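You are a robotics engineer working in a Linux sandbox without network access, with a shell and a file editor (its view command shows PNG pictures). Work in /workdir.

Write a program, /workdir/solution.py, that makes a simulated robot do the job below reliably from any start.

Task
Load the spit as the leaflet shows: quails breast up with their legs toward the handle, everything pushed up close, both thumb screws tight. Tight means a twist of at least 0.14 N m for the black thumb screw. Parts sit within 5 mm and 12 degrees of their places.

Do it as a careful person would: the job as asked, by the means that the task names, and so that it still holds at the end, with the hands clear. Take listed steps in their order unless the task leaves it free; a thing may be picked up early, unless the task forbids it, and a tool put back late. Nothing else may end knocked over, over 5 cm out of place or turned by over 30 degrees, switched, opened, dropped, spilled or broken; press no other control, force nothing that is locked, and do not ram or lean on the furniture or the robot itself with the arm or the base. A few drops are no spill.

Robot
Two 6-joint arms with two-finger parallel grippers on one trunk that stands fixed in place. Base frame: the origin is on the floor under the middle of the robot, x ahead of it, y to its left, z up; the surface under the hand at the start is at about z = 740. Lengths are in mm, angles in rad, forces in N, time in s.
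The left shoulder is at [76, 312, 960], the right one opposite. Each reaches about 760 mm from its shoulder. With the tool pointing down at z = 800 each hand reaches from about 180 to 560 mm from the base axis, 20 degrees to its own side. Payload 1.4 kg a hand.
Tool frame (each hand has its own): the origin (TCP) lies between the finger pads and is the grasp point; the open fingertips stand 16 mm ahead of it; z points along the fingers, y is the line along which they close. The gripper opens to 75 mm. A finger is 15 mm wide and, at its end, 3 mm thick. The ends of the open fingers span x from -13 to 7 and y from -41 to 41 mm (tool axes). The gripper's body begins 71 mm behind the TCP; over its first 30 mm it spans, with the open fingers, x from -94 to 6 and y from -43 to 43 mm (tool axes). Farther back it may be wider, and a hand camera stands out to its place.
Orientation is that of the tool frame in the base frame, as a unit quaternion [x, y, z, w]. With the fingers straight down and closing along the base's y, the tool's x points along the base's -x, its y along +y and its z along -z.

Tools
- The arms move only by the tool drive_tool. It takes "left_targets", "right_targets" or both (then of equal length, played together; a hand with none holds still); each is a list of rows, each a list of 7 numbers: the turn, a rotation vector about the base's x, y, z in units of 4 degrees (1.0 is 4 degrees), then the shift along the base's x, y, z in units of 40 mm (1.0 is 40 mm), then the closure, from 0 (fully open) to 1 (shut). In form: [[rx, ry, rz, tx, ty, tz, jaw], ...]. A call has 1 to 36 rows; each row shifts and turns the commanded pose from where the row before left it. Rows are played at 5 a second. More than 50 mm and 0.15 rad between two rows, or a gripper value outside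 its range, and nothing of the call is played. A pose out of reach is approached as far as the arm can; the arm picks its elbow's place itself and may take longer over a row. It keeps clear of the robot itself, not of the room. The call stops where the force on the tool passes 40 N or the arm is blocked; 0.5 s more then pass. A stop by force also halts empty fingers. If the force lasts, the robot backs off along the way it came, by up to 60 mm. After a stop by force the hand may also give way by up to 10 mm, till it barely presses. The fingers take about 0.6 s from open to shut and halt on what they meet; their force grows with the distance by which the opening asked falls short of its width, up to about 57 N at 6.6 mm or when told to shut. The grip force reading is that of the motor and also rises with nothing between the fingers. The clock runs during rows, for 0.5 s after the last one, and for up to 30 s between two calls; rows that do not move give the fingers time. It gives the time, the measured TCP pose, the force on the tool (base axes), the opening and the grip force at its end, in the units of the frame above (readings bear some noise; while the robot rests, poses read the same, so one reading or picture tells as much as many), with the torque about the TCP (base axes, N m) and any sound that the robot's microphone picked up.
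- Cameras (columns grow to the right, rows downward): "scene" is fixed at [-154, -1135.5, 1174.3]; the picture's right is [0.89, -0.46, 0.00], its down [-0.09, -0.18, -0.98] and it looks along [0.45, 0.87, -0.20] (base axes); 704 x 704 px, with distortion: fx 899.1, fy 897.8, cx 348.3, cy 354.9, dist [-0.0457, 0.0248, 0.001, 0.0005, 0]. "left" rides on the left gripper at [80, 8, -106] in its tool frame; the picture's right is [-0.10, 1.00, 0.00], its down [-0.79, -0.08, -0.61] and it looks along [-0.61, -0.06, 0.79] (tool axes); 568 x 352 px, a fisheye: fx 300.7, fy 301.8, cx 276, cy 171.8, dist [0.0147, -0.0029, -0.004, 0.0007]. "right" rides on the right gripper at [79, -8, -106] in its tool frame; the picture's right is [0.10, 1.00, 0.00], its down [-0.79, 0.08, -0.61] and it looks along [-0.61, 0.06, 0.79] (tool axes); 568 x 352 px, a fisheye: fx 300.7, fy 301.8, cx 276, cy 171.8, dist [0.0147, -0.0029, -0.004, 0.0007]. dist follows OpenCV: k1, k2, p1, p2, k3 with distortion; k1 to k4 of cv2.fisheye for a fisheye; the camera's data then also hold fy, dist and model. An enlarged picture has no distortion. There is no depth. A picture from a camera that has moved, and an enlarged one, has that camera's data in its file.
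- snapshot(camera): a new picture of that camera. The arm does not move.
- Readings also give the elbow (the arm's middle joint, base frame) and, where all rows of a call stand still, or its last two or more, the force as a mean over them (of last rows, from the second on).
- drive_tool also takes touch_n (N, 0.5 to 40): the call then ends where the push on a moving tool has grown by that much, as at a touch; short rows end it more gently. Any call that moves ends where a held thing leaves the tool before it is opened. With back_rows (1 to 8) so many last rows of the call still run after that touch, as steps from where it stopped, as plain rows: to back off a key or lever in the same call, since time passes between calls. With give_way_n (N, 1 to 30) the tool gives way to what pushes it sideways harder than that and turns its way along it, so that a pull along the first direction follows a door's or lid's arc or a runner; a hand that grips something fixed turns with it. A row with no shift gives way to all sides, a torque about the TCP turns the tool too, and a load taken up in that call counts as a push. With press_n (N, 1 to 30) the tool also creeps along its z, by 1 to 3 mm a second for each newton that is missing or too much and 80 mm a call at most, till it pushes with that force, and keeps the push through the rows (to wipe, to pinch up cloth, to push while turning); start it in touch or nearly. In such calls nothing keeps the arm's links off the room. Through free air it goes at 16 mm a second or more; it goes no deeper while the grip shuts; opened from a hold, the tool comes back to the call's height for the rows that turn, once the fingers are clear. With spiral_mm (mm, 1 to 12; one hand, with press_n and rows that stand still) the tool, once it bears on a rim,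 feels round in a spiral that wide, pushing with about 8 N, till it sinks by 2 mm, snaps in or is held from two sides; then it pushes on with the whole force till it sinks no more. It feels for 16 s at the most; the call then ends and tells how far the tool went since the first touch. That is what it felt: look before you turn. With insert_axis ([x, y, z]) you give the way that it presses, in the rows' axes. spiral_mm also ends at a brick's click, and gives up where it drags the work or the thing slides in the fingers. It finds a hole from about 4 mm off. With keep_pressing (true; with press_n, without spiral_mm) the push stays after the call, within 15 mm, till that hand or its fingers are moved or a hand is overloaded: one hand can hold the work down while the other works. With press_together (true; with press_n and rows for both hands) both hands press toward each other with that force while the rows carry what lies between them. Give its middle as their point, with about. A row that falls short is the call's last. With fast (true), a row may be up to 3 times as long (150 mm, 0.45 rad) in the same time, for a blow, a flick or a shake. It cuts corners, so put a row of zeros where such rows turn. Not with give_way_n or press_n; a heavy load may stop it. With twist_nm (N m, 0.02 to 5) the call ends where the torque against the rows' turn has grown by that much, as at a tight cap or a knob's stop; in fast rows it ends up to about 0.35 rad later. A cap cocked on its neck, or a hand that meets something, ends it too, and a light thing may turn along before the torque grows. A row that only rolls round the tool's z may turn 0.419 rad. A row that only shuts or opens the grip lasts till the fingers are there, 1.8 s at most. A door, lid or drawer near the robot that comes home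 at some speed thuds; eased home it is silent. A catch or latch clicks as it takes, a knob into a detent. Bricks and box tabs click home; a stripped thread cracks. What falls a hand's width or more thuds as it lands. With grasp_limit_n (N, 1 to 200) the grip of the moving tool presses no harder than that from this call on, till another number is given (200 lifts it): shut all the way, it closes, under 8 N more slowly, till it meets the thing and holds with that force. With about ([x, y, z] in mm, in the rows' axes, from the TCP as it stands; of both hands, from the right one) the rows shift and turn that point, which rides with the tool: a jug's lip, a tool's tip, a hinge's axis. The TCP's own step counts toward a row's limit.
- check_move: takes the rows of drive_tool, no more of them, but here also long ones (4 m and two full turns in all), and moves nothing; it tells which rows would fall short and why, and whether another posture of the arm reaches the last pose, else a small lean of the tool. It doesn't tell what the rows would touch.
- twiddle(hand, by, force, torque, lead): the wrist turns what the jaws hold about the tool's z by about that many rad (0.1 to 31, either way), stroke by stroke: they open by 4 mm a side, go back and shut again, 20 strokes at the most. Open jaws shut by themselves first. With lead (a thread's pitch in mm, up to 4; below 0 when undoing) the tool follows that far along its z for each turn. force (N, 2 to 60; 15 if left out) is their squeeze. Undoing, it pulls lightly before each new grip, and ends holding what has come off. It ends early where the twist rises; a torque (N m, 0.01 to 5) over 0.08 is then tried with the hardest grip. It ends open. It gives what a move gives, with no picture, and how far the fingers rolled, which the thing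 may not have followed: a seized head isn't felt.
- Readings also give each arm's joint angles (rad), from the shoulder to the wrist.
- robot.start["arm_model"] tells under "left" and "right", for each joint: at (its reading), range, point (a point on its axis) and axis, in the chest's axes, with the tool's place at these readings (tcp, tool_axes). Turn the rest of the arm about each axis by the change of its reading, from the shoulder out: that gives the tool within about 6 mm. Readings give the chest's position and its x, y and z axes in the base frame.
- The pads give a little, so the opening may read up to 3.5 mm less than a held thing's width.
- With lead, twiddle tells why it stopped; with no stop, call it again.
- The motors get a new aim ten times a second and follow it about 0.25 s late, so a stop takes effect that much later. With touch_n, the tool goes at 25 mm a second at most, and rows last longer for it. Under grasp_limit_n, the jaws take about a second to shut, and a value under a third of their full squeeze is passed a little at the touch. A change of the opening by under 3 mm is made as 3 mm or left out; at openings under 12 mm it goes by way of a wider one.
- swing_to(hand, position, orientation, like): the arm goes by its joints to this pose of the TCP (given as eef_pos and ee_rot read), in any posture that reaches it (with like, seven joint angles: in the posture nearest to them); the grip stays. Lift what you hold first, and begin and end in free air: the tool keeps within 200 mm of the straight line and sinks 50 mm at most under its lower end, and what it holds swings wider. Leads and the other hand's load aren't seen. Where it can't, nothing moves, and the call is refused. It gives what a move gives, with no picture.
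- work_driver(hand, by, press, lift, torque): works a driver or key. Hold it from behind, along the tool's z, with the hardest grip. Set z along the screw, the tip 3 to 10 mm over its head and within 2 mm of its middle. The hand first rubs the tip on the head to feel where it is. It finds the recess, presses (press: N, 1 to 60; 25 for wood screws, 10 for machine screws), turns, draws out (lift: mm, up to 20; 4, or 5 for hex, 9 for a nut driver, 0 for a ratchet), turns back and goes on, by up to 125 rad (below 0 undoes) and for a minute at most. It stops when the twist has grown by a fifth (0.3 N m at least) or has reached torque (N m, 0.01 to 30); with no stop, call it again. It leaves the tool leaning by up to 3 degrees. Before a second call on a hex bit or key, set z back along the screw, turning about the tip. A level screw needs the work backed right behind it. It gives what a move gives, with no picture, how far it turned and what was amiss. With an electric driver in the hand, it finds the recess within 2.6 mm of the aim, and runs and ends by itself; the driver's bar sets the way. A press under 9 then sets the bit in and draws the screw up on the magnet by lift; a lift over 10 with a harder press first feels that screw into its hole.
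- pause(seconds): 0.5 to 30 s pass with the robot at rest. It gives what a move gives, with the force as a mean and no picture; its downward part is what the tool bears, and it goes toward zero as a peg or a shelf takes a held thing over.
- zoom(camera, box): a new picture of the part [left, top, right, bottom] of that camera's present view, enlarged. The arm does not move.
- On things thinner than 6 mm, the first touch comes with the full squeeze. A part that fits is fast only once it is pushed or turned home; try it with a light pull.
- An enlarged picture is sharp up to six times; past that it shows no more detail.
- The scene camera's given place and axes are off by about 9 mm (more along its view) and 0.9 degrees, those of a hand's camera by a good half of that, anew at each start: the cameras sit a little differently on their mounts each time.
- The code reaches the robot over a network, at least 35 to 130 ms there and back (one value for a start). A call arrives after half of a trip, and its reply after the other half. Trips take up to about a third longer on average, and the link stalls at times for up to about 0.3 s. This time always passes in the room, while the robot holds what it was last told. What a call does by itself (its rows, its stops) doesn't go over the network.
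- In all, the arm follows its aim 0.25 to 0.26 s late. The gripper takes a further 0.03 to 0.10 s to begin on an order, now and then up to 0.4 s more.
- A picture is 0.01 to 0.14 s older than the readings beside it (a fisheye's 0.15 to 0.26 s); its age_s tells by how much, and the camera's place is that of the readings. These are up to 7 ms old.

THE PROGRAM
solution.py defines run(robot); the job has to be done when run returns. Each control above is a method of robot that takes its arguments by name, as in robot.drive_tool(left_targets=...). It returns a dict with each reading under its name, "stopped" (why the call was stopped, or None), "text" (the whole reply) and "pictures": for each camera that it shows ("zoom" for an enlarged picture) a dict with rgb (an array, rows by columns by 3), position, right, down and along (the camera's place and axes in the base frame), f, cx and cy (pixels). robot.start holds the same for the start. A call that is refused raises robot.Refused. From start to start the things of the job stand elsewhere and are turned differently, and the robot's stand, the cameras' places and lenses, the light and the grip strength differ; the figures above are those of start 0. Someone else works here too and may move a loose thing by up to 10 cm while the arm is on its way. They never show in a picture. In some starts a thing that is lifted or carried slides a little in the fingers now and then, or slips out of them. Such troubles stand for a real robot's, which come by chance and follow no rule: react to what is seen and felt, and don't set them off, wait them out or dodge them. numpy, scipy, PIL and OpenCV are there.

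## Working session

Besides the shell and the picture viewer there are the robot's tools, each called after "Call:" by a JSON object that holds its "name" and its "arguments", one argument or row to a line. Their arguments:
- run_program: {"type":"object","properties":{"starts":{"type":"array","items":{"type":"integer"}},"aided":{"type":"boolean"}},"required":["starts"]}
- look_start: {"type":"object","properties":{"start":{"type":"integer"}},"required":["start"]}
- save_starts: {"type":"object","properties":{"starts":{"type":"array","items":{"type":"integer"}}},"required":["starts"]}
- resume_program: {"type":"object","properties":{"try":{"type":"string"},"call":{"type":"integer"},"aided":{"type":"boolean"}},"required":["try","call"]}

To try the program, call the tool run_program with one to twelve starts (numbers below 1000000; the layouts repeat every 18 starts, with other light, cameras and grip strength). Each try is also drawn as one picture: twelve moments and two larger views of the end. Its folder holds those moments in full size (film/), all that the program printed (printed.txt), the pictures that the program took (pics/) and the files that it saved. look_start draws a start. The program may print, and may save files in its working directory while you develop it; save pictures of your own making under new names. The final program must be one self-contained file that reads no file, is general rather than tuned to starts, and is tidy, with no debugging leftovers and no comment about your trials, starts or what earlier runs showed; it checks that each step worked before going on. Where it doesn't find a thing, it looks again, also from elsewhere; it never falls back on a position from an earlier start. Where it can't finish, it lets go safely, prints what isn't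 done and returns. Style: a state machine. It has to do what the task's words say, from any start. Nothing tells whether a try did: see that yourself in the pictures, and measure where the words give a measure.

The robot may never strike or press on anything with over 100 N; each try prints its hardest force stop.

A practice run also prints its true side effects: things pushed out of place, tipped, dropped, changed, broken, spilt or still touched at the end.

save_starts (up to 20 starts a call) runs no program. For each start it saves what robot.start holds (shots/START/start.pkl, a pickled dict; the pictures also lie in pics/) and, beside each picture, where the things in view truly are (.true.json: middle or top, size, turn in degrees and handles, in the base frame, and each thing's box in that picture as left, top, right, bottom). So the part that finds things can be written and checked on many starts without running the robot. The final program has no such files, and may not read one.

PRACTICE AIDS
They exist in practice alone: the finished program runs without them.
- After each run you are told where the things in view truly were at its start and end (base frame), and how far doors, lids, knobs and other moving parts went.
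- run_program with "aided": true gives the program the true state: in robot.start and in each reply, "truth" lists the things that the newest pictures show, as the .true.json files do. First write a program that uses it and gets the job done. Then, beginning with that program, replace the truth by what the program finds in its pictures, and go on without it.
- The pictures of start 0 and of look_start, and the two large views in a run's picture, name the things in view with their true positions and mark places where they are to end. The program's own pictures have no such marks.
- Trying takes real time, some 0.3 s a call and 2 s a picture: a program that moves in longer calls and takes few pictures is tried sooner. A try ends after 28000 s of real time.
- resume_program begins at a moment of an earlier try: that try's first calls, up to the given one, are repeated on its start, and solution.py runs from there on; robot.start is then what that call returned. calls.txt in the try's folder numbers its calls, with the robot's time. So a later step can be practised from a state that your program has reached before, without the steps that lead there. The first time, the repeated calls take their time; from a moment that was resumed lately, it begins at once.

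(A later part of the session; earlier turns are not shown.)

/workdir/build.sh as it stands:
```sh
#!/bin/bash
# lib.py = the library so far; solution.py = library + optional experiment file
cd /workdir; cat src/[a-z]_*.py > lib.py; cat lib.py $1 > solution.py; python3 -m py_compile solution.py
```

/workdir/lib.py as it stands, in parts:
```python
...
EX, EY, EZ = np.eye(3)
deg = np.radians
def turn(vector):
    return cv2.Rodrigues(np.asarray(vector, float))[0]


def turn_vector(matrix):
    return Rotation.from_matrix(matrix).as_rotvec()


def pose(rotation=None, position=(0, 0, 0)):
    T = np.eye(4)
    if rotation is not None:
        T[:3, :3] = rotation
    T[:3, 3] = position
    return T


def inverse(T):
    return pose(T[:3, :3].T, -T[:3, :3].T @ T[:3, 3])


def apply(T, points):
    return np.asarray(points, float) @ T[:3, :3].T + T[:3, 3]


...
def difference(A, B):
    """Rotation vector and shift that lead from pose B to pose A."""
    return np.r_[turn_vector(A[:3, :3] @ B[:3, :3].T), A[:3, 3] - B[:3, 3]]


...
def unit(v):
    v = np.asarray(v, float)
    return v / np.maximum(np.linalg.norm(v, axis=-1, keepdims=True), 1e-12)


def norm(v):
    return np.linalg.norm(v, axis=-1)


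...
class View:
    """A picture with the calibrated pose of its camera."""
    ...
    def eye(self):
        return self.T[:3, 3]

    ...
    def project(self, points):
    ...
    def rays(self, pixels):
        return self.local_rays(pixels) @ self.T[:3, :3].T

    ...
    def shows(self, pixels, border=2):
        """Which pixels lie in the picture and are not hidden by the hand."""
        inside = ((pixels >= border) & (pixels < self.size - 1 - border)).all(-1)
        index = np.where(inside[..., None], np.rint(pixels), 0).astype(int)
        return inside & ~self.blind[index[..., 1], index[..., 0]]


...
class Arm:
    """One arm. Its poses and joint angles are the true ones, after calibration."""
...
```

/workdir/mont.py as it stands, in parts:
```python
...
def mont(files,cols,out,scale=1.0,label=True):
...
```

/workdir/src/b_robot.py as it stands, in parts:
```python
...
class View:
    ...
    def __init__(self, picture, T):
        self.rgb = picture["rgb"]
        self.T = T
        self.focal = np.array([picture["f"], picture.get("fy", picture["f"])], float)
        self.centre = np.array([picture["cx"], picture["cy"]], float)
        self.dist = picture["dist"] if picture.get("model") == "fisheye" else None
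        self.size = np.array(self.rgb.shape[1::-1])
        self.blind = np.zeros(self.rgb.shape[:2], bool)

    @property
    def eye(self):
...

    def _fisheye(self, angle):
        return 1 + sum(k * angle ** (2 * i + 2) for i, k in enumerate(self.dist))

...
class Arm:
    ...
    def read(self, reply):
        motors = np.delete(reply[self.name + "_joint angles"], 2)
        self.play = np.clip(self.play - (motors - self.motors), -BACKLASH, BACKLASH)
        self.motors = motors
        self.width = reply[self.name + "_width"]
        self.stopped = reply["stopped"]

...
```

View /workdir/v/a.png

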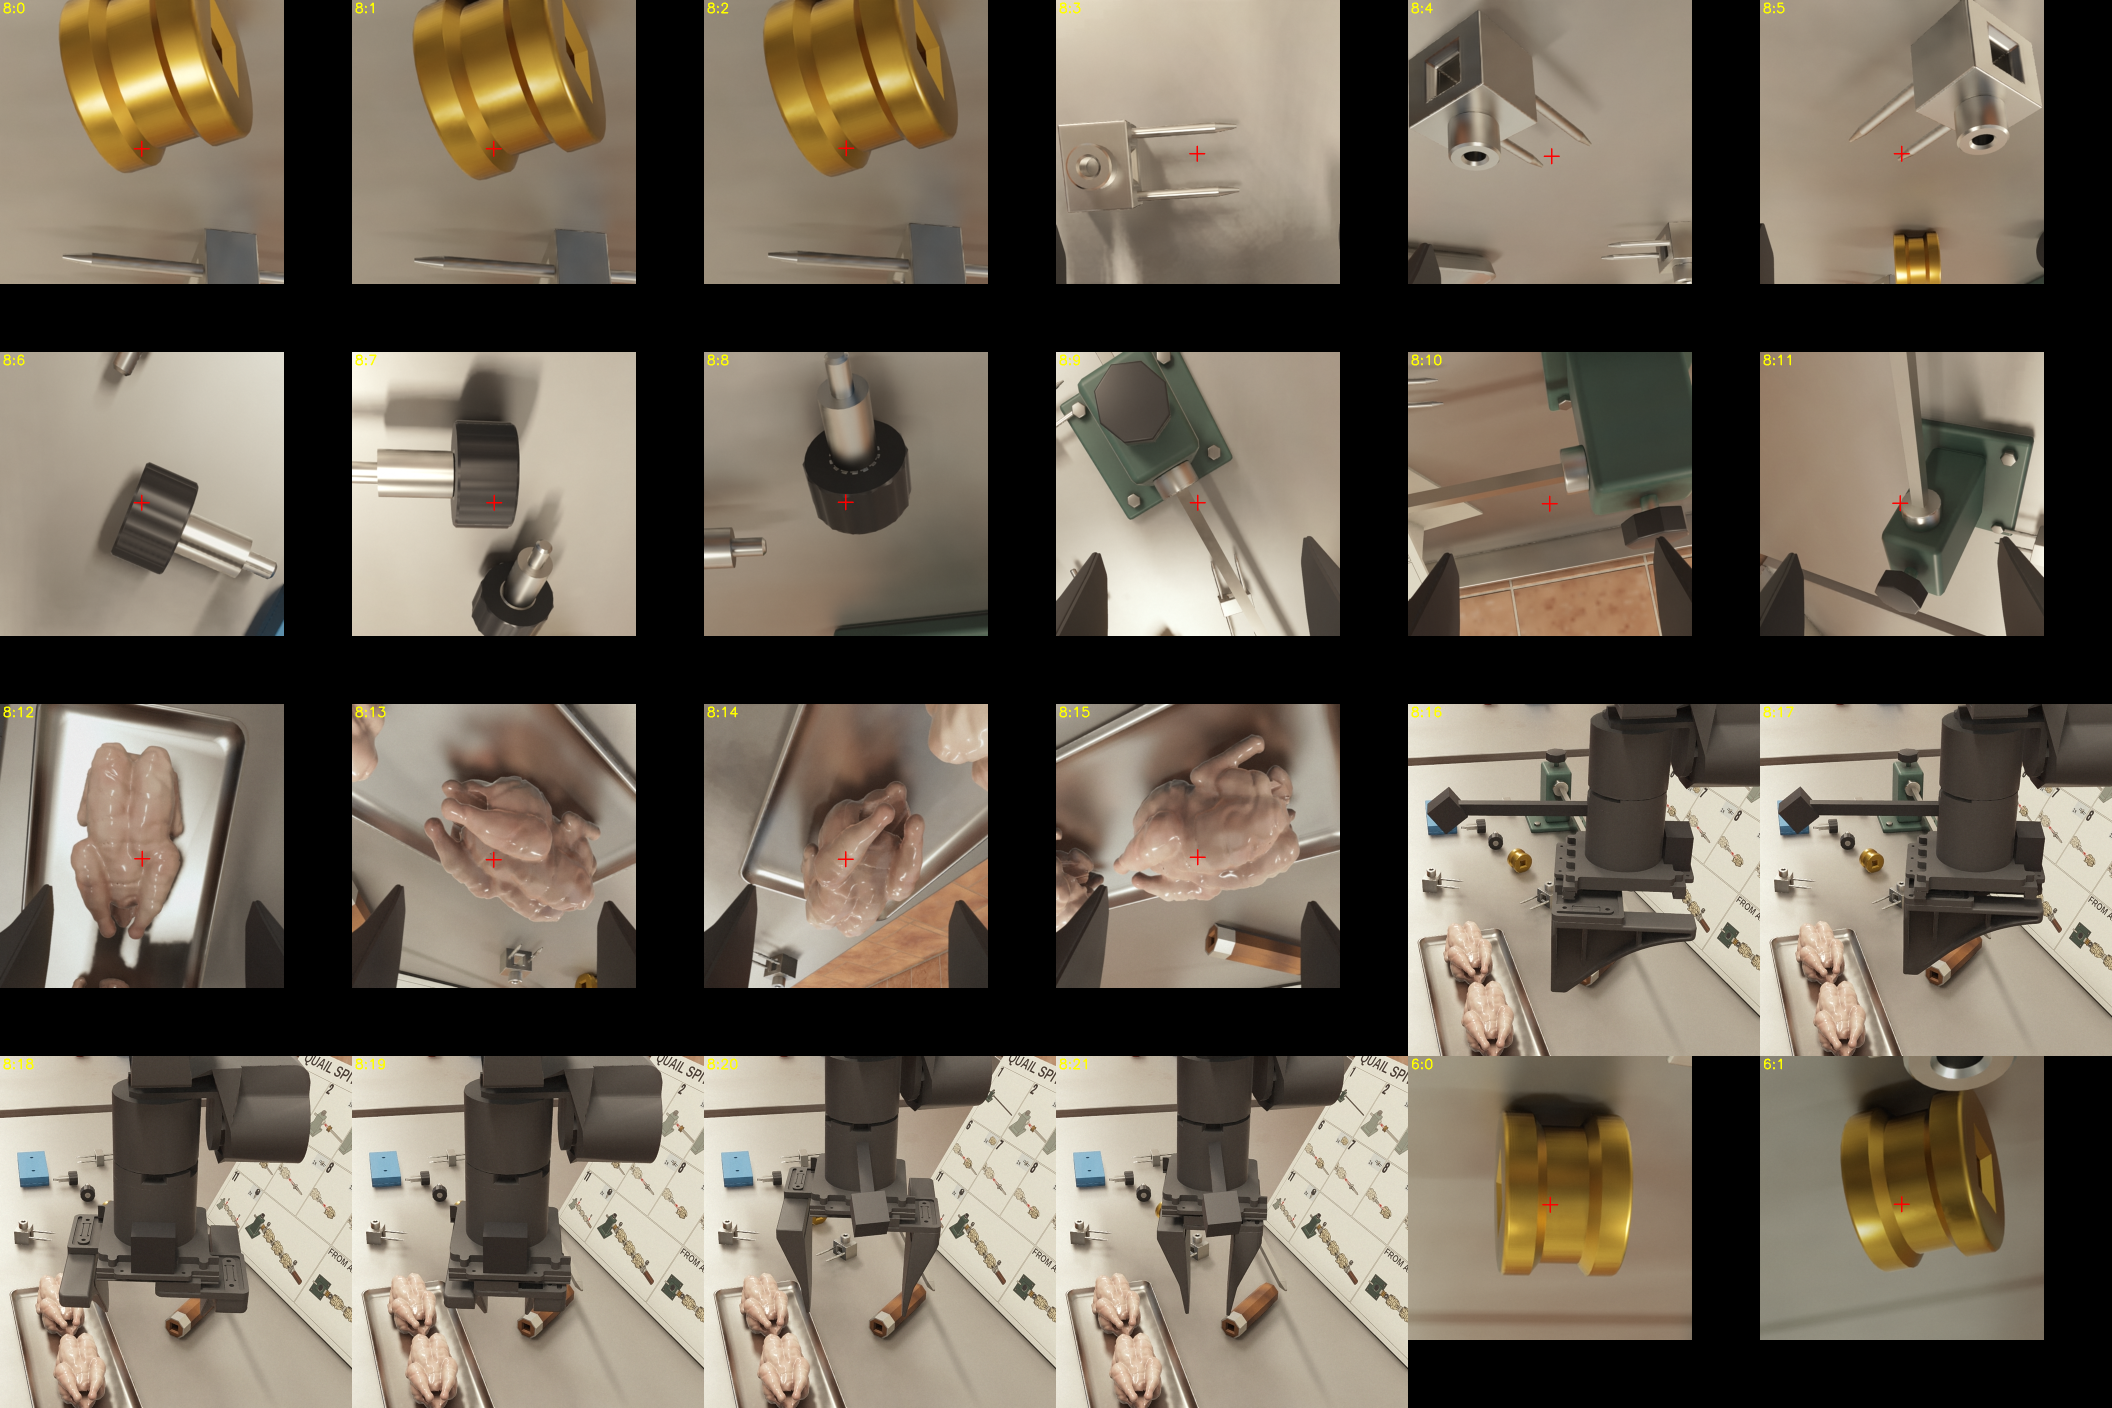

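```bash
cd /workdir && cat > t11.py <<'E'
from lib import *
import pickle,mont,sys
np.set_printoptions(precision=1,suppress=True,linewidth=220)
def V(d):
    v=View.__new__(View); v.__dict__.update(d); return v
def tri(eyes,rays):
    A=np.eye(3)-rays[:,:,None]*rays[:,None,:]
    p=np.linalg.solve(A.sum(0),(A@eyes[...,None]).sum(0))[:,0]
    return p,norm((A@(p-eyes)[...,None])[...,0])
def blob(v,P,kind,rad):
    u=v.project(P)
    if not v.shows(u,25): return
    hsv=cv2.cvtColor(v.rgb,cv2.COLOR_RGB2HSV)
    m=(hsv[...,0]>12)&(hsv[...,0]<32)&(hsv[...,1]>120) if kind=='b' else (hsv[...,0]>95)&(hsv[...,0]<115)&(hsv[...,1]>90)
    r=rad*v.focal[0]/norm(P-v.eye); Y,X=np.nonzero(m); k=np.hypot(X-u[0],Y-u[1])<r
    if k.sum()<30: return
    h=cv2.convexHull(np.c_[X[k],Y[k]].astype(np.int32)); M=cv2.moments(h)
    if not v.shows(h[:,0].astype(float),3).all(): return
    return v.rays(np.array([M['m10'],M['m01']])/M['m00'])
for run in sys.argv[1:]:
    D=pickle.load(open(f'runs/{run}/out.pkl','rb'))
    for name,kind,rad in (('bearing','b',35),('holder','h',80)):
        P=np.array([t['centre'] for t in D['truth'] if name in t['name']][0],float)
        S=[(V(s[3]),blob(V(s[3]),P,kind,rad),s[0]) for s in D['survey']]; S=[s for s in S if s[1] is not None]
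        p,res=tri(np.array([s[0].eye for s in S]),np.array([s[1] for s in S]))
        print(run,name,P,p-P,res,''.join(s[2][0] for s in S))
        for c in D['close']:
            if name in c[0]: print('  close',V(c[2]).project(p),V(c[2]).project(P), V(c[2]).focal[0]/norm(P-V(c[2]).eye))
E
python3 t11.py 007_start8 007_start6 007_start7
```

```text
007_start8 bearing [452. 221. 755.] [-14.5   4.   -4.4] [0.5 0.9 0.5 0.9 1.1 0.3 0.2 0.4 0.7 0.2 0.4] lrrrllrlllr
  close [322.3 146.3] [284.  297.4] 10.057063553782026
  close [320.4 146.8] [283.4 297.1] 10.03052513834913
  close [320.4 147.3] [284.2 296.7] 10.116307570644434
007_start8 holder [340. 415. 749.] [-19.1   1.3 -11.1] [ 4.6  5.4 13.9  4.1] lrrl
007_start6 bearing [408. 223. 755.] [ 7.7  2.3 -7.8] [1.7 0.1 0.6 0.9 0.9 0.4 0.6 0.2 0.6 0.3] lrlrllllrl
  close [293.9 267. ] [284.4 297.5] 10.040693272344523
  close [327.5 253.3] [283.6 296.9] 10.0473353640796
  close [288.9 251.6] [283.4 297.1] 10.047563933286279
007_start6 holder [290. 365. 749.] [  4.4   0.9 -16.4] [8.  1.4 8.8] rlr
007_start7 bearing [317. 133. 755.] [-4.7 -2.8 -3.1] [0.9 0.7 1.2 0.7 0.4 0.5 0.  0.7 0.3 0.9] lrlrllrlrl
  close [229.4 289.8] [283.9 297.2] 10.035775346935084
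  close [260.7 244. ] [283.2 303.7] 9.093539401515761
  close [247.9 302.1] [288.5 306.6] 8.88611624615899
007_start7 holder [340. 415. 749.] [-7.7 -3.4 -9.1] [2.  1.7 3.1 2.6] llrl
```

View /workdir/v/b.png

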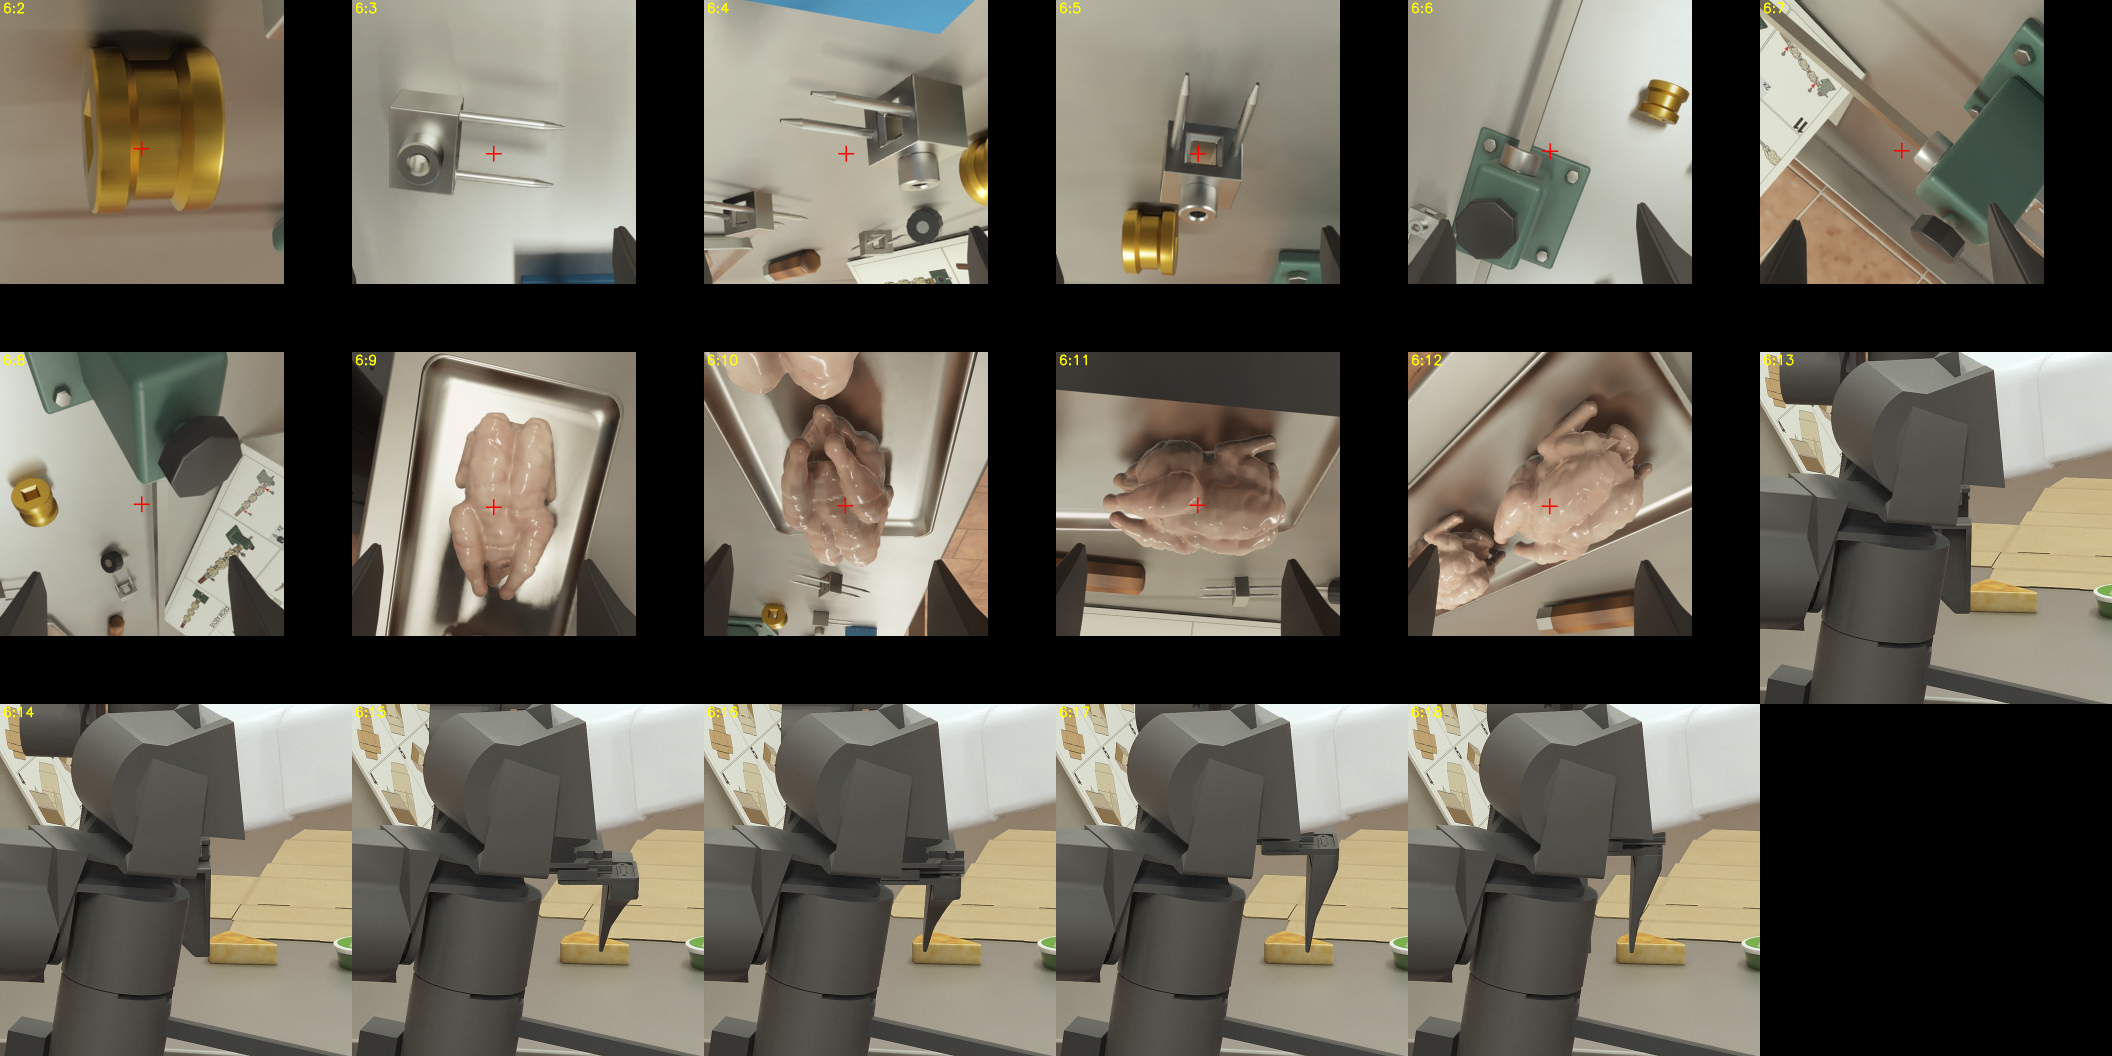

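```bash
cd /workdir && cat > dev.py <<'E'
import os; os.environ.setdefault('OMP_NUM_THREADS','1')
from lib import *
import pickle,mont,sys,time
np.set_printoptions(precision=1,suppress=True,linewidth=220)
def V(d):
    v=View.__new__(View); v.__dict__.update(d); return v
def tri(eyes,rays):
    A=np.eye(3)-rays[:,:,None]*rays[:,None,:]
    p=np.linalg.solve(A.sum(0),(A@eyes[...,None]).sum(0))[:,0]
    return p,norm((A@(p-eyes)[...,None])[...,0])
def load(run): return pickle.load(open(f'/workdir/runs/{run}/out.pkl','rb'))
def ip(u): return tuple(int(round(x)) for x in u)
class Fake: pass
def arms_of(D):
    rb=Fake(); rb.start=D['start']; arms=[Arm(rb,'left',1),Arm(rb,'right',-1)]
    for a in arms: a.calibration=D['cal'][a.name]
    return arms
E
cat > t12.py <<'E'
from dev import *
D=load('007_start8'); ims=[]
for k,ax in ((16,0),(20,1)):
    c=D['close'][k]; v=V(c[2]); T=c[1]
    # rectify on the plane of the near finger / plane through TCP
    s=3.2; n=800
    g=(np.arange(n)-n/2)/s
    A,B=np.meshgrid(g,g)
    cam=apply(inverse(T),v.eye); print(cam)
    P=np.stack([A-20,0*A+np.sign(cam[1])*37.5,B-80],-1) if ax==0 else np.stack([0*A+5,A,B-80],-1)
    u=v.project(apply(T,P)).astype(np.float32)
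    im=cv2.remap(v.rgb[...,::-1],u[...,0],u[...,1],cv2.INTER_CUBIC); im=(255*(im/255.)**.55).astype(np.uint8)
    for t in range(-120,121,20):
        x=int(n/2+t*s); cv2.line(im,(x,0),(x,n),(0,0,255),1); cv2.line(im,(0,x),(n,x),(0,0,255),1)
        cv2.putText(im,str(t-20 if ax==0 else t),(x+2,12),0,.45,(255,0,0),1); cv2.putText(im,str(t-80),(2,x-2),0,.45,(255,0,0),1)
    ims.append(im)
mont.mont(ims,2,'v/a.png')
ims=[]
for run in ['007_start8','007_start6','007_start7']:
    D=load(run)
    for a in arms_of(D):
        v=V([s[3] for s in D['survey'] if s[0]==a.name][6]); v.T=a.mount
        im=cv2.resize(v.rgb[...,::-1],None,fx=5,fy=5,interpolation=cv2.INTER_CUBIC); im=(255*(im/255.)**.6).astype(np.uint8)
        for sy in (1,-1):
            for pts in ([[6,37.5*sy,-30],[6,37.5*sy,16],[-6,37.5*sy,16]],[[6,40.5*sy,16],[6,37.5*sy,16]]):
                u=v.project(np.array(pts,float))*5+2
                cv2.polylines(im,[u.astype(np.int32)],False,(0,0,255),1)
        ims.append(im[700:1200,800:1950])
mont.mont(ims,2,'v/b.png',.8)
E
python3 t12.py
```

```text
[   1.  -490.1 -342.5]
[ 491.2   -2.6 -340.6]
```

View /workdir/v/a.png

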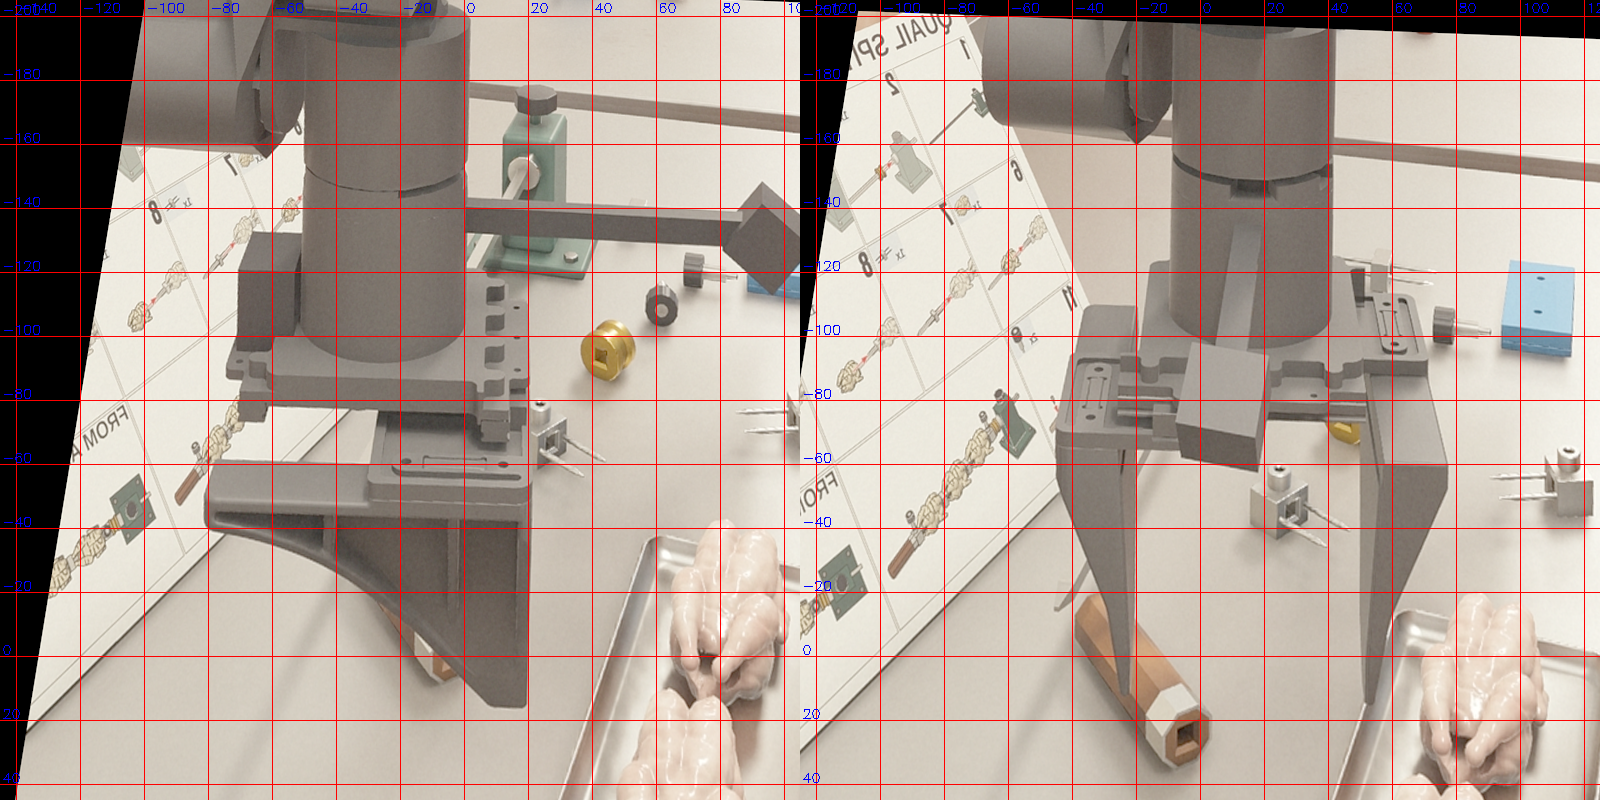

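View /workdir/v/b.png

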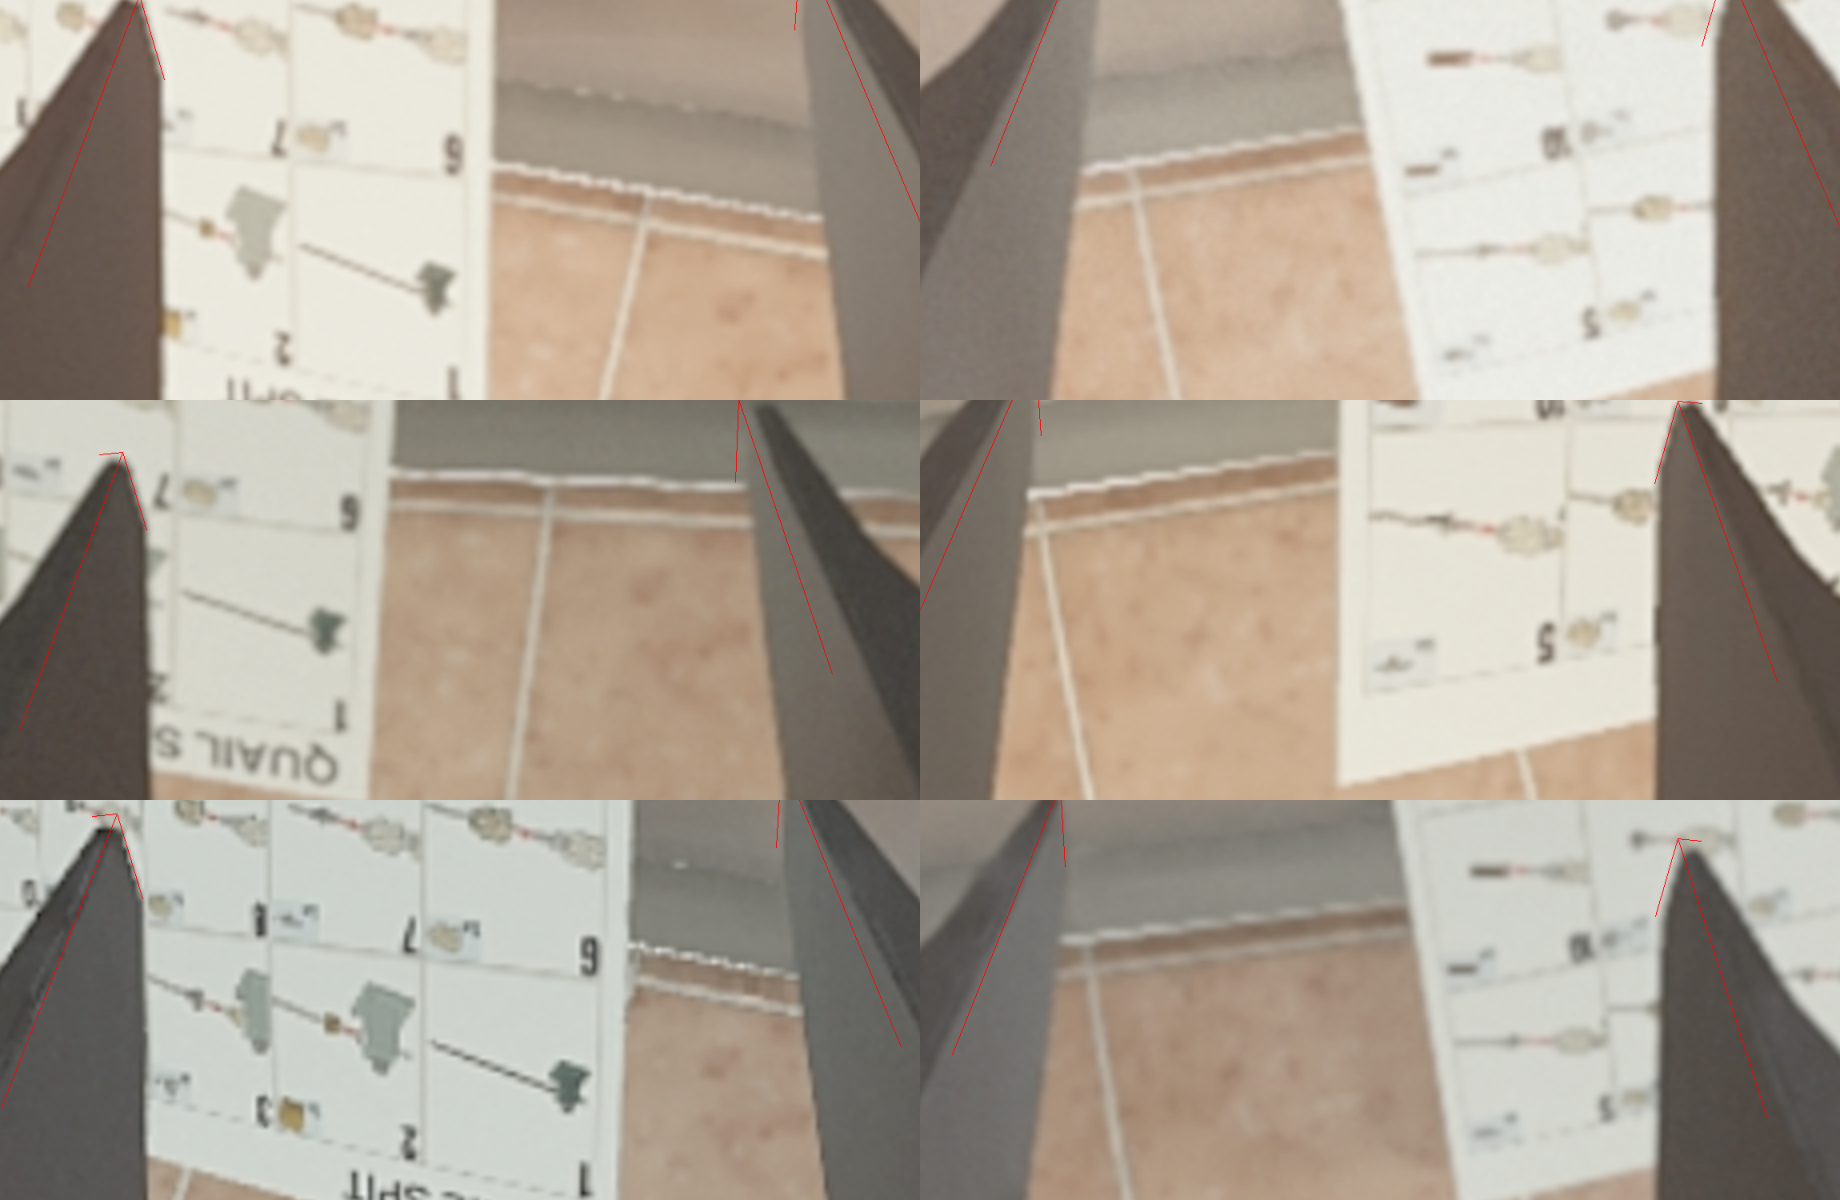

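```bash
cd /workdir && cat > src/d_shapes.py <<'E'

# ---------------------------------------------------------------------------
# Shapes: stacks of convex slices, used for seeing things and for keeping clear of them
# ---------------------------------------------------------------------------
def square(x, half_y, half_z, y=0.0, z=0.0):
    """A rectangular ring across the x axis."""
    return np.array([(x, y + a * half_y, z + b * half_z) for a, b in ((1, 1), (-1, 1), (-1, -1), (1, -1))], float)


def lathe(profile, sides=20, y=0.0):
    """Rings round the x axis from pairs of place and radius."""
    angles = (np.arange(sides) + 0.5) * 2 * np.pi / sides
    return np.array([np.c_[np.full(sides, x), y + r * np.cos(angles), r * np.sin(angles)] for x, r in profile])


def upright(rings):
    """Rings round the x axis, stood up so that they run round the z axis."""
    return np.asarray(rings)[..., [1, 2, 0]]


def block(low, high):
    middle, half = (np.array(high) + low) / 2, (np.array(high) - low) / 2
    return np.array([square(x, half[1], half[2], middle[1], middle[2]) for x in (low[0], high[0])])


class Shape:
    """Solids, each a stack of rings, and marks, each a ring on a face with that face's normal."""

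    def __init__(self, solids, marks=(), spacing=2.5):
        self.slices, edges = [], []
        for rings in map(np.asarray, solids):
            middles = rings.mean(1)
            along = unit(np.cross(rings[0, 1] - rings[0, 0], rings[0, 2] - rings[0, 1]))
            along *= np.sign(along @ (middles[-1] - middles[0]))
            ahead = np.roll(rings, -1, 1)
            faces = unit(np.cross(ahead[1:] - rings[:-1], rings[1:] - ahead[:-1]))
            faces *= np.sign(((rings[1:] - middles[1:, None]) * faces).sum(-1))[..., None]
            caps = np.tile(along, (1, rings.shape[1], 1))
            layers = np.concatenate([-caps, faces, caps])
            edges += zip(*(a.reshape(-1, 3) for a in (rings, ahead, layers[:-1], layers[1:])))
            edges += zip(*(a.reshape(-1, 3) for a in (rings[:-1], rings[1:], faces, np.roll(faces, 1, 1))))
            for k, sides in enumerate(faces):
                normals = np.r_[sides, [-along, along]]
                self.slices.append((normals, (normals * np.r_[rings[k], middles[k:k + 2]]).sum(1)))
        for ring, normal in marks:
            edges += [(a, b, normal, normal) for a, b in zip(ring, np.roll(ring, -1, 0))]
        start, end, one, other = (np.array(column, float) for column in zip(*edges))
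        counts = np.ceil(norm(end - start) / spacing).astype(int)
        index = np.repeat(np.arange(len(counts)), counts)
        shares = np.concatenate([(np.arange(n) + 0.5) / n for n in counts])
        self.points = start[index] + (end - start)[index] * shares[:, None]
        self.tangents, self.faces = unit(end - start)[index], np.array([one[index], other[index]])
        bend = self.faces.prod(0).sum(1)
        self.sharp = (bend < 0.8) | (bend > 0.99999)
        self.corners = np.unique(np.r_[start, end], axis=0)
        self.hull = np.r_[self.corners, self.points[self.sharp]]
        self.radius = norm(self.corners).max()

    def clearance(self, points):
        """About how far each point lies outside the shape."""
        return np.min([(points @ normals.T - levels).max(-1) for normals, levels in self.slices], axis=0)

    def hides(self, points, eye, grow=-0.3):
        """Which points lie behind the shape, as seen from eye."""
        hidden = np.zeros(len(points), bool)
        for normals, levels in self.slices:
            outside, rate = points @ normals.T - levels - grow, (eye - points) @ normals.T
            crossing = -outside / np.where(np.abs(rate) < 1e-9, 1e-9, rate)
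            hidden |= np.where(rate < 0, crossing, 0).max(1, initial=0) < np.where(rate >= 0, crossing, 1).min(1)
        return hidden

    def outline(self, T, eye):
        """Indices of the edge points that show from eye when the shape stands at T."""
        eye = apply(inverse(T), eye)
        front = (self.faces * (eye - self.points)).sum(-1) > 0
        index = np.flatnonzero((front[0] != front[1]) | (self.sharp & front[0]))
        return index[~self.hides(self.points[index], eye)]


def tine(start, end, y):
    return lathe([(start, 1.5), (end - np.sign(end) * 7, 1.5), (end, 0.5)], 8, y)


def hole_rims(front, back, half):
    return [(square(back, half, half), EX), (square(front, half, half), -EX)]


BEARING = Shape([lathe([(-12, 15), (-7, 15), (-4.5, 12), (4.5, 12), (7, 15), (12, 15)], 24)], hole_rims(-12, 12, 7.5))
END_FORK = Shape([block((-10, -14, -11), (10, 14, 11)), upright(lathe([(11, 7), (21, 7)])),
                  tine(10, 47, 9.5), tine(10, 47, -9.5)],
                 hole_rims(-10, 10, 6.5) + [(upright(lathe([(21, 3.5)], 10))[0], EZ)])
DOUBLE_FORK = Shape([block((-7, -14, -11), (7, 14, 11))] + [tine(7 * s, 42 * s, y) for s in (1, -1) for y in (9.5, -9.5)],
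                    hole_rims(-7, 7, 6.5))
SCREW = Shape([lathe([(-7, 12.5), (7, 12.5)], 24), lathe([(7, 5.5), (25, 5.5)], 16), lathe([(25, 2.5), (34, 2.5)], 10)])
HANDLE = Shape([lathe([(-50, 14.6), (-38, 14.6), (50, 14.6)], 8)], [(square(-50, 7, 7), -EX)], spacing=4)
E
cat > src/e_fit.py <<'E'

# ---------------------------------------------------------------------------
# Fitting shapes to the edges in pictures
# ---------------------------------------------------------------------------
def sample(image, pixels):
    flat = np.asarray(pixels, np.float32).reshape(-1, pixels.shape[-2], 2)
    return cv2.remap(image, flat, None, cv2.INTER_LINEAR, borderMode=cv2.BORDER_REPLICATE).reshape(
        pixels.shape[:-1] + image.shape[2:])


def edges_in_view(shape, T, view):
    """The visible edge points: places, pixels and the edges' normals in the picture."""
    index = shape.outline(T, view.eye)
    points = apply(T, shape.points[index])
    pixels = view.project(points)
    along = view.project(points + 0.5 * shape.tangents[index] @ T[:3, :3].T) - pixels
    keep = view.shows(pixels, 4) & (norm(along) > 0.12 * view.scale(T[:3, 3]))
    return points[keep], pixels[keep], unit(along[keep])[:, ::-1] * [1, -1]


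def edge_offsets(view, pixels, normals, span):
    """For each pixel, how far along its normal the likeliest edge lies, and how clear that edge is."""
    blur = max(0.9, span / 7)
    steps = np.arange(-np.ceil(span / blur * 1.5), np.ceil(span / blur * 1.5) + 1) * blur / 1.5
    slopes = sample(view.slopes(blur), pixels[:, None] + steps[:, None] * normals[:, None]).reshape(
        len(pixels), len(steps), 2, 3)
    across = norm(np.einsum("nskc,nk->nsc", slopes, normals))
    aslant = norm(np.einsum("nskc,nk->nsc", slopes, normals[:, ::-1] * [1, -1]))
    strength = np.maximum(across - 1.5 * aslant, 0)
    before, here, after = across[:, :-2], across[:, 1:-1], across[:, 2:]
    clear = (strength ** 2 / (strength ** 2 + FAINT_EDGE ** 2))[:, 1:-1] * ((here > before) & (here >= after))
    best = (clear * (strength[:, 1:-1] + 1e-6) ** 0.25 * np.exp(-(steps[1:-1] / span) ** 2 * 1.5)).argmax(1)
    before, here, after, clear = (a[np.arange(len(best)), best] for a in (before, here, after, clear))
    finer = np.clip((after - before) / np.maximum(4 * here - 2 * before - 2 * after, 1e-9), -0.5, 0.5)
    return steps[best + 1] + finer * blur / 1.5, clear


FAINT_EDGE = 0.012


def fit(shape, T, views, spread, spans=(4, 4, 2.5, 1.5, 1.5, 1, 0.8), view_slack=0.5):
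    """Pose near T at which the shape's edges match the views, and the share of its edges that were found.

    spread is how far the pose may stray: turns about and shifts along the shape's axes."""
    first = T
    shifts = np.zeros((len(views), 2))
    found = 0.0
    for span in spans:
        size = 6 + shifts.size
        weights = np.r_[np.asarray(spread, float) ** -2, np.full(shifts.size, view_slack ** -2)]
        matrix = np.diag(weights)
        slope = -weights * np.r_[difference(inverse(first) @ T, np.eye(4)), shifts.ravel()]
        lines = []
        for i, view in enumerate(views):
            points, pixels, normals = edges_in_view(shape, T, view)
            if len(points) < 8:
                continue
            scale = view.scale(T[:3, 3])
            offsets, clear = edge_offsets(view, pixels + shifts[i] * scale, normals, max(span * scale, 2.0))
            moved = np.stack([((view.project(points + axis) - pixels) * normals).sum(1) for axis in T[:3, :3].T], 1)
            rows = np.zeros((len(points), size))
            rows[:, :3], rows[:, 3:6] = np.cross(apply(inverse(T), points), moved) / scale, moved / scale
            rows[:, 6 + 2 * i:8 + 2 * i] = normals
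            lines.append(np.c_[rows, offsets / scale, clear, np.full(len(points), max(0.35 * span, 0.8 / scale))])
        if not lines:
            return T, 0.0
        lines = np.concatenate(lines)
        rows, offsets, clear, noise = lines[:, :size], *lines[:, size:].T
        step = np.zeros(size)
        for _ in range(4):
            agree = clear / (1 + ((offsets - rows @ step) / noise) ** 2) ** 2
            weighted = rows.T * agree / (3 * noise) ** 2
            step = np.linalg.solve(matrix + weighted @ rows, slope + weighted @ offsets)
        T = T @ pose(turn(step[:3]), step[3:6])
        shifts += step[6:].reshape(-1, 2)
        found = np.mean(clear * (np.abs(offsets - rows @ step) < 1.5 * noise))
    return T, found
E
python3 - <<'E'
s=open('/workdir/src/b_robot.py').read()
s=s.replace('''    def _fisheye(self''','''    def scale(self, point):
        """Pixels to a millimetre at a point."""
        return self.focal[0] / norm(point - self.eye)

    def slopes(self, blur):
        """Change of log brightness over one blur width: along columns and rows, for each colour."""
        level = int(round(2 * np.log2(blur)))
        if level not in self._slopes:
            blur = 2 ** (level / 2)
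            smooth = cv2.GaussianBlur(np.log(self.rgb.astype(np.float32) + 25), (0, 0), blur)
            self._slopes[level] = np.concatenate(np.gradient(smooth, axis=(1, 0)), 2) * np.float32(blur)
        return self._slopes[level]

    def _fisheye(self''')
s=s.replace("        self.blind = np.zeros(self.rgb.shape[:2], bool)\n","        self.blind = np.zeros(self.rgb.shape[:2], bool)\n        self._slopes = {}\n")
open('/workdir/src/b_robot.py','w').write(s)
E
sed -i 's/v.__dict__.update(d); return v/v.__dict__.update(d); v._slopes={}; return v/' dev.py
cat >> dev.py <<'E'
def draw(v,items,scale=1):
    im=cv2.resize(v.rgb[...,::-1],None,fx=scale,fy=scale,interpolation=cv2.INTER_CUBIC)
    for shape,T in items:
        p,u,n=edges_in_view(shape,T,v)
        for a in u: cv2.circle(im,ip((a+.5)*scale*8-4),8,(0,0,255),-1,cv2.LINE_AA,3)
    return im
def flat(p,yaw): return pose(turn([0,0,yaw]),p)
def yawof(T): return np.degrees(np.arctan2(T[1,0],T[0,0]))
E
./build.sh; cat > t13.py <<'E'
from dev import *
ims=[]
for run,off in (('007_start8',[-14,4,-4]),('007_start6',[7,2,-7])):
    D=load(run)
    for name,shape,loc in (('end fork',END_FORK,[-18.5,0,-5]),):
        C=[c for c in D['close'] if name in c[0]]; vs=[V(c[2]) for c in C]
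        t=[t for t in D['truth'] if np.allclose(t['centre'],C[0][1])][0]; print(t)
        best=None
        for fl in (0,np.pi):
            T=flat(C[0][1]+off,deg(t['yaw_deg'] if 'yaw_deg' in t else t['yaw'])+fl)@pose(None,loc)
            t0=time.time(); r=fit(shape,T,vs,[.03,.03,.2,10,10,10],spans=(6,6,4,4,2.5,1.5,1.5,1,.8,.8)); print(r[1],time.time()-t0)
            if best is None or r[1]>best[1]: best=r
        print(best[0][:3,3],np.degrees(turn_vector(best[0][:3,:3])))
        ims+=[draw(v,[(shape,best[0])]) for v in vs]
mont.mont(ims,3,'v/a.png')
E
python3 t13.py
```

```text
{'name': 'end fork', 'centre': [330.0, 175.0, 756.0], 'size': [57.0, 28.0, 32.0], 'yaw': -19.0, 'tilt': 0, 'foot_top_z': [740.0, 772.0]}
0.5674580589295415 0.7141351699829102
0.14449141912162783 0.2556040287017822
[296.  184.1 749.8] [  1.    0.8 -17.1]
{'name': 'end fork', 'centre': [330.0, 250.0, 756.0], 'size': [57.0, 28.0, 32.0], 'yaw': 172.0, 'tilt': 0, 'foot_top_z': [740.0, 772.0]}
0.5316136662501635 0.418245792388916
0.1982581467507534 0.23162293434143066
[353.2 249.4 744.3] [  0.5   0.3 172. ]
```

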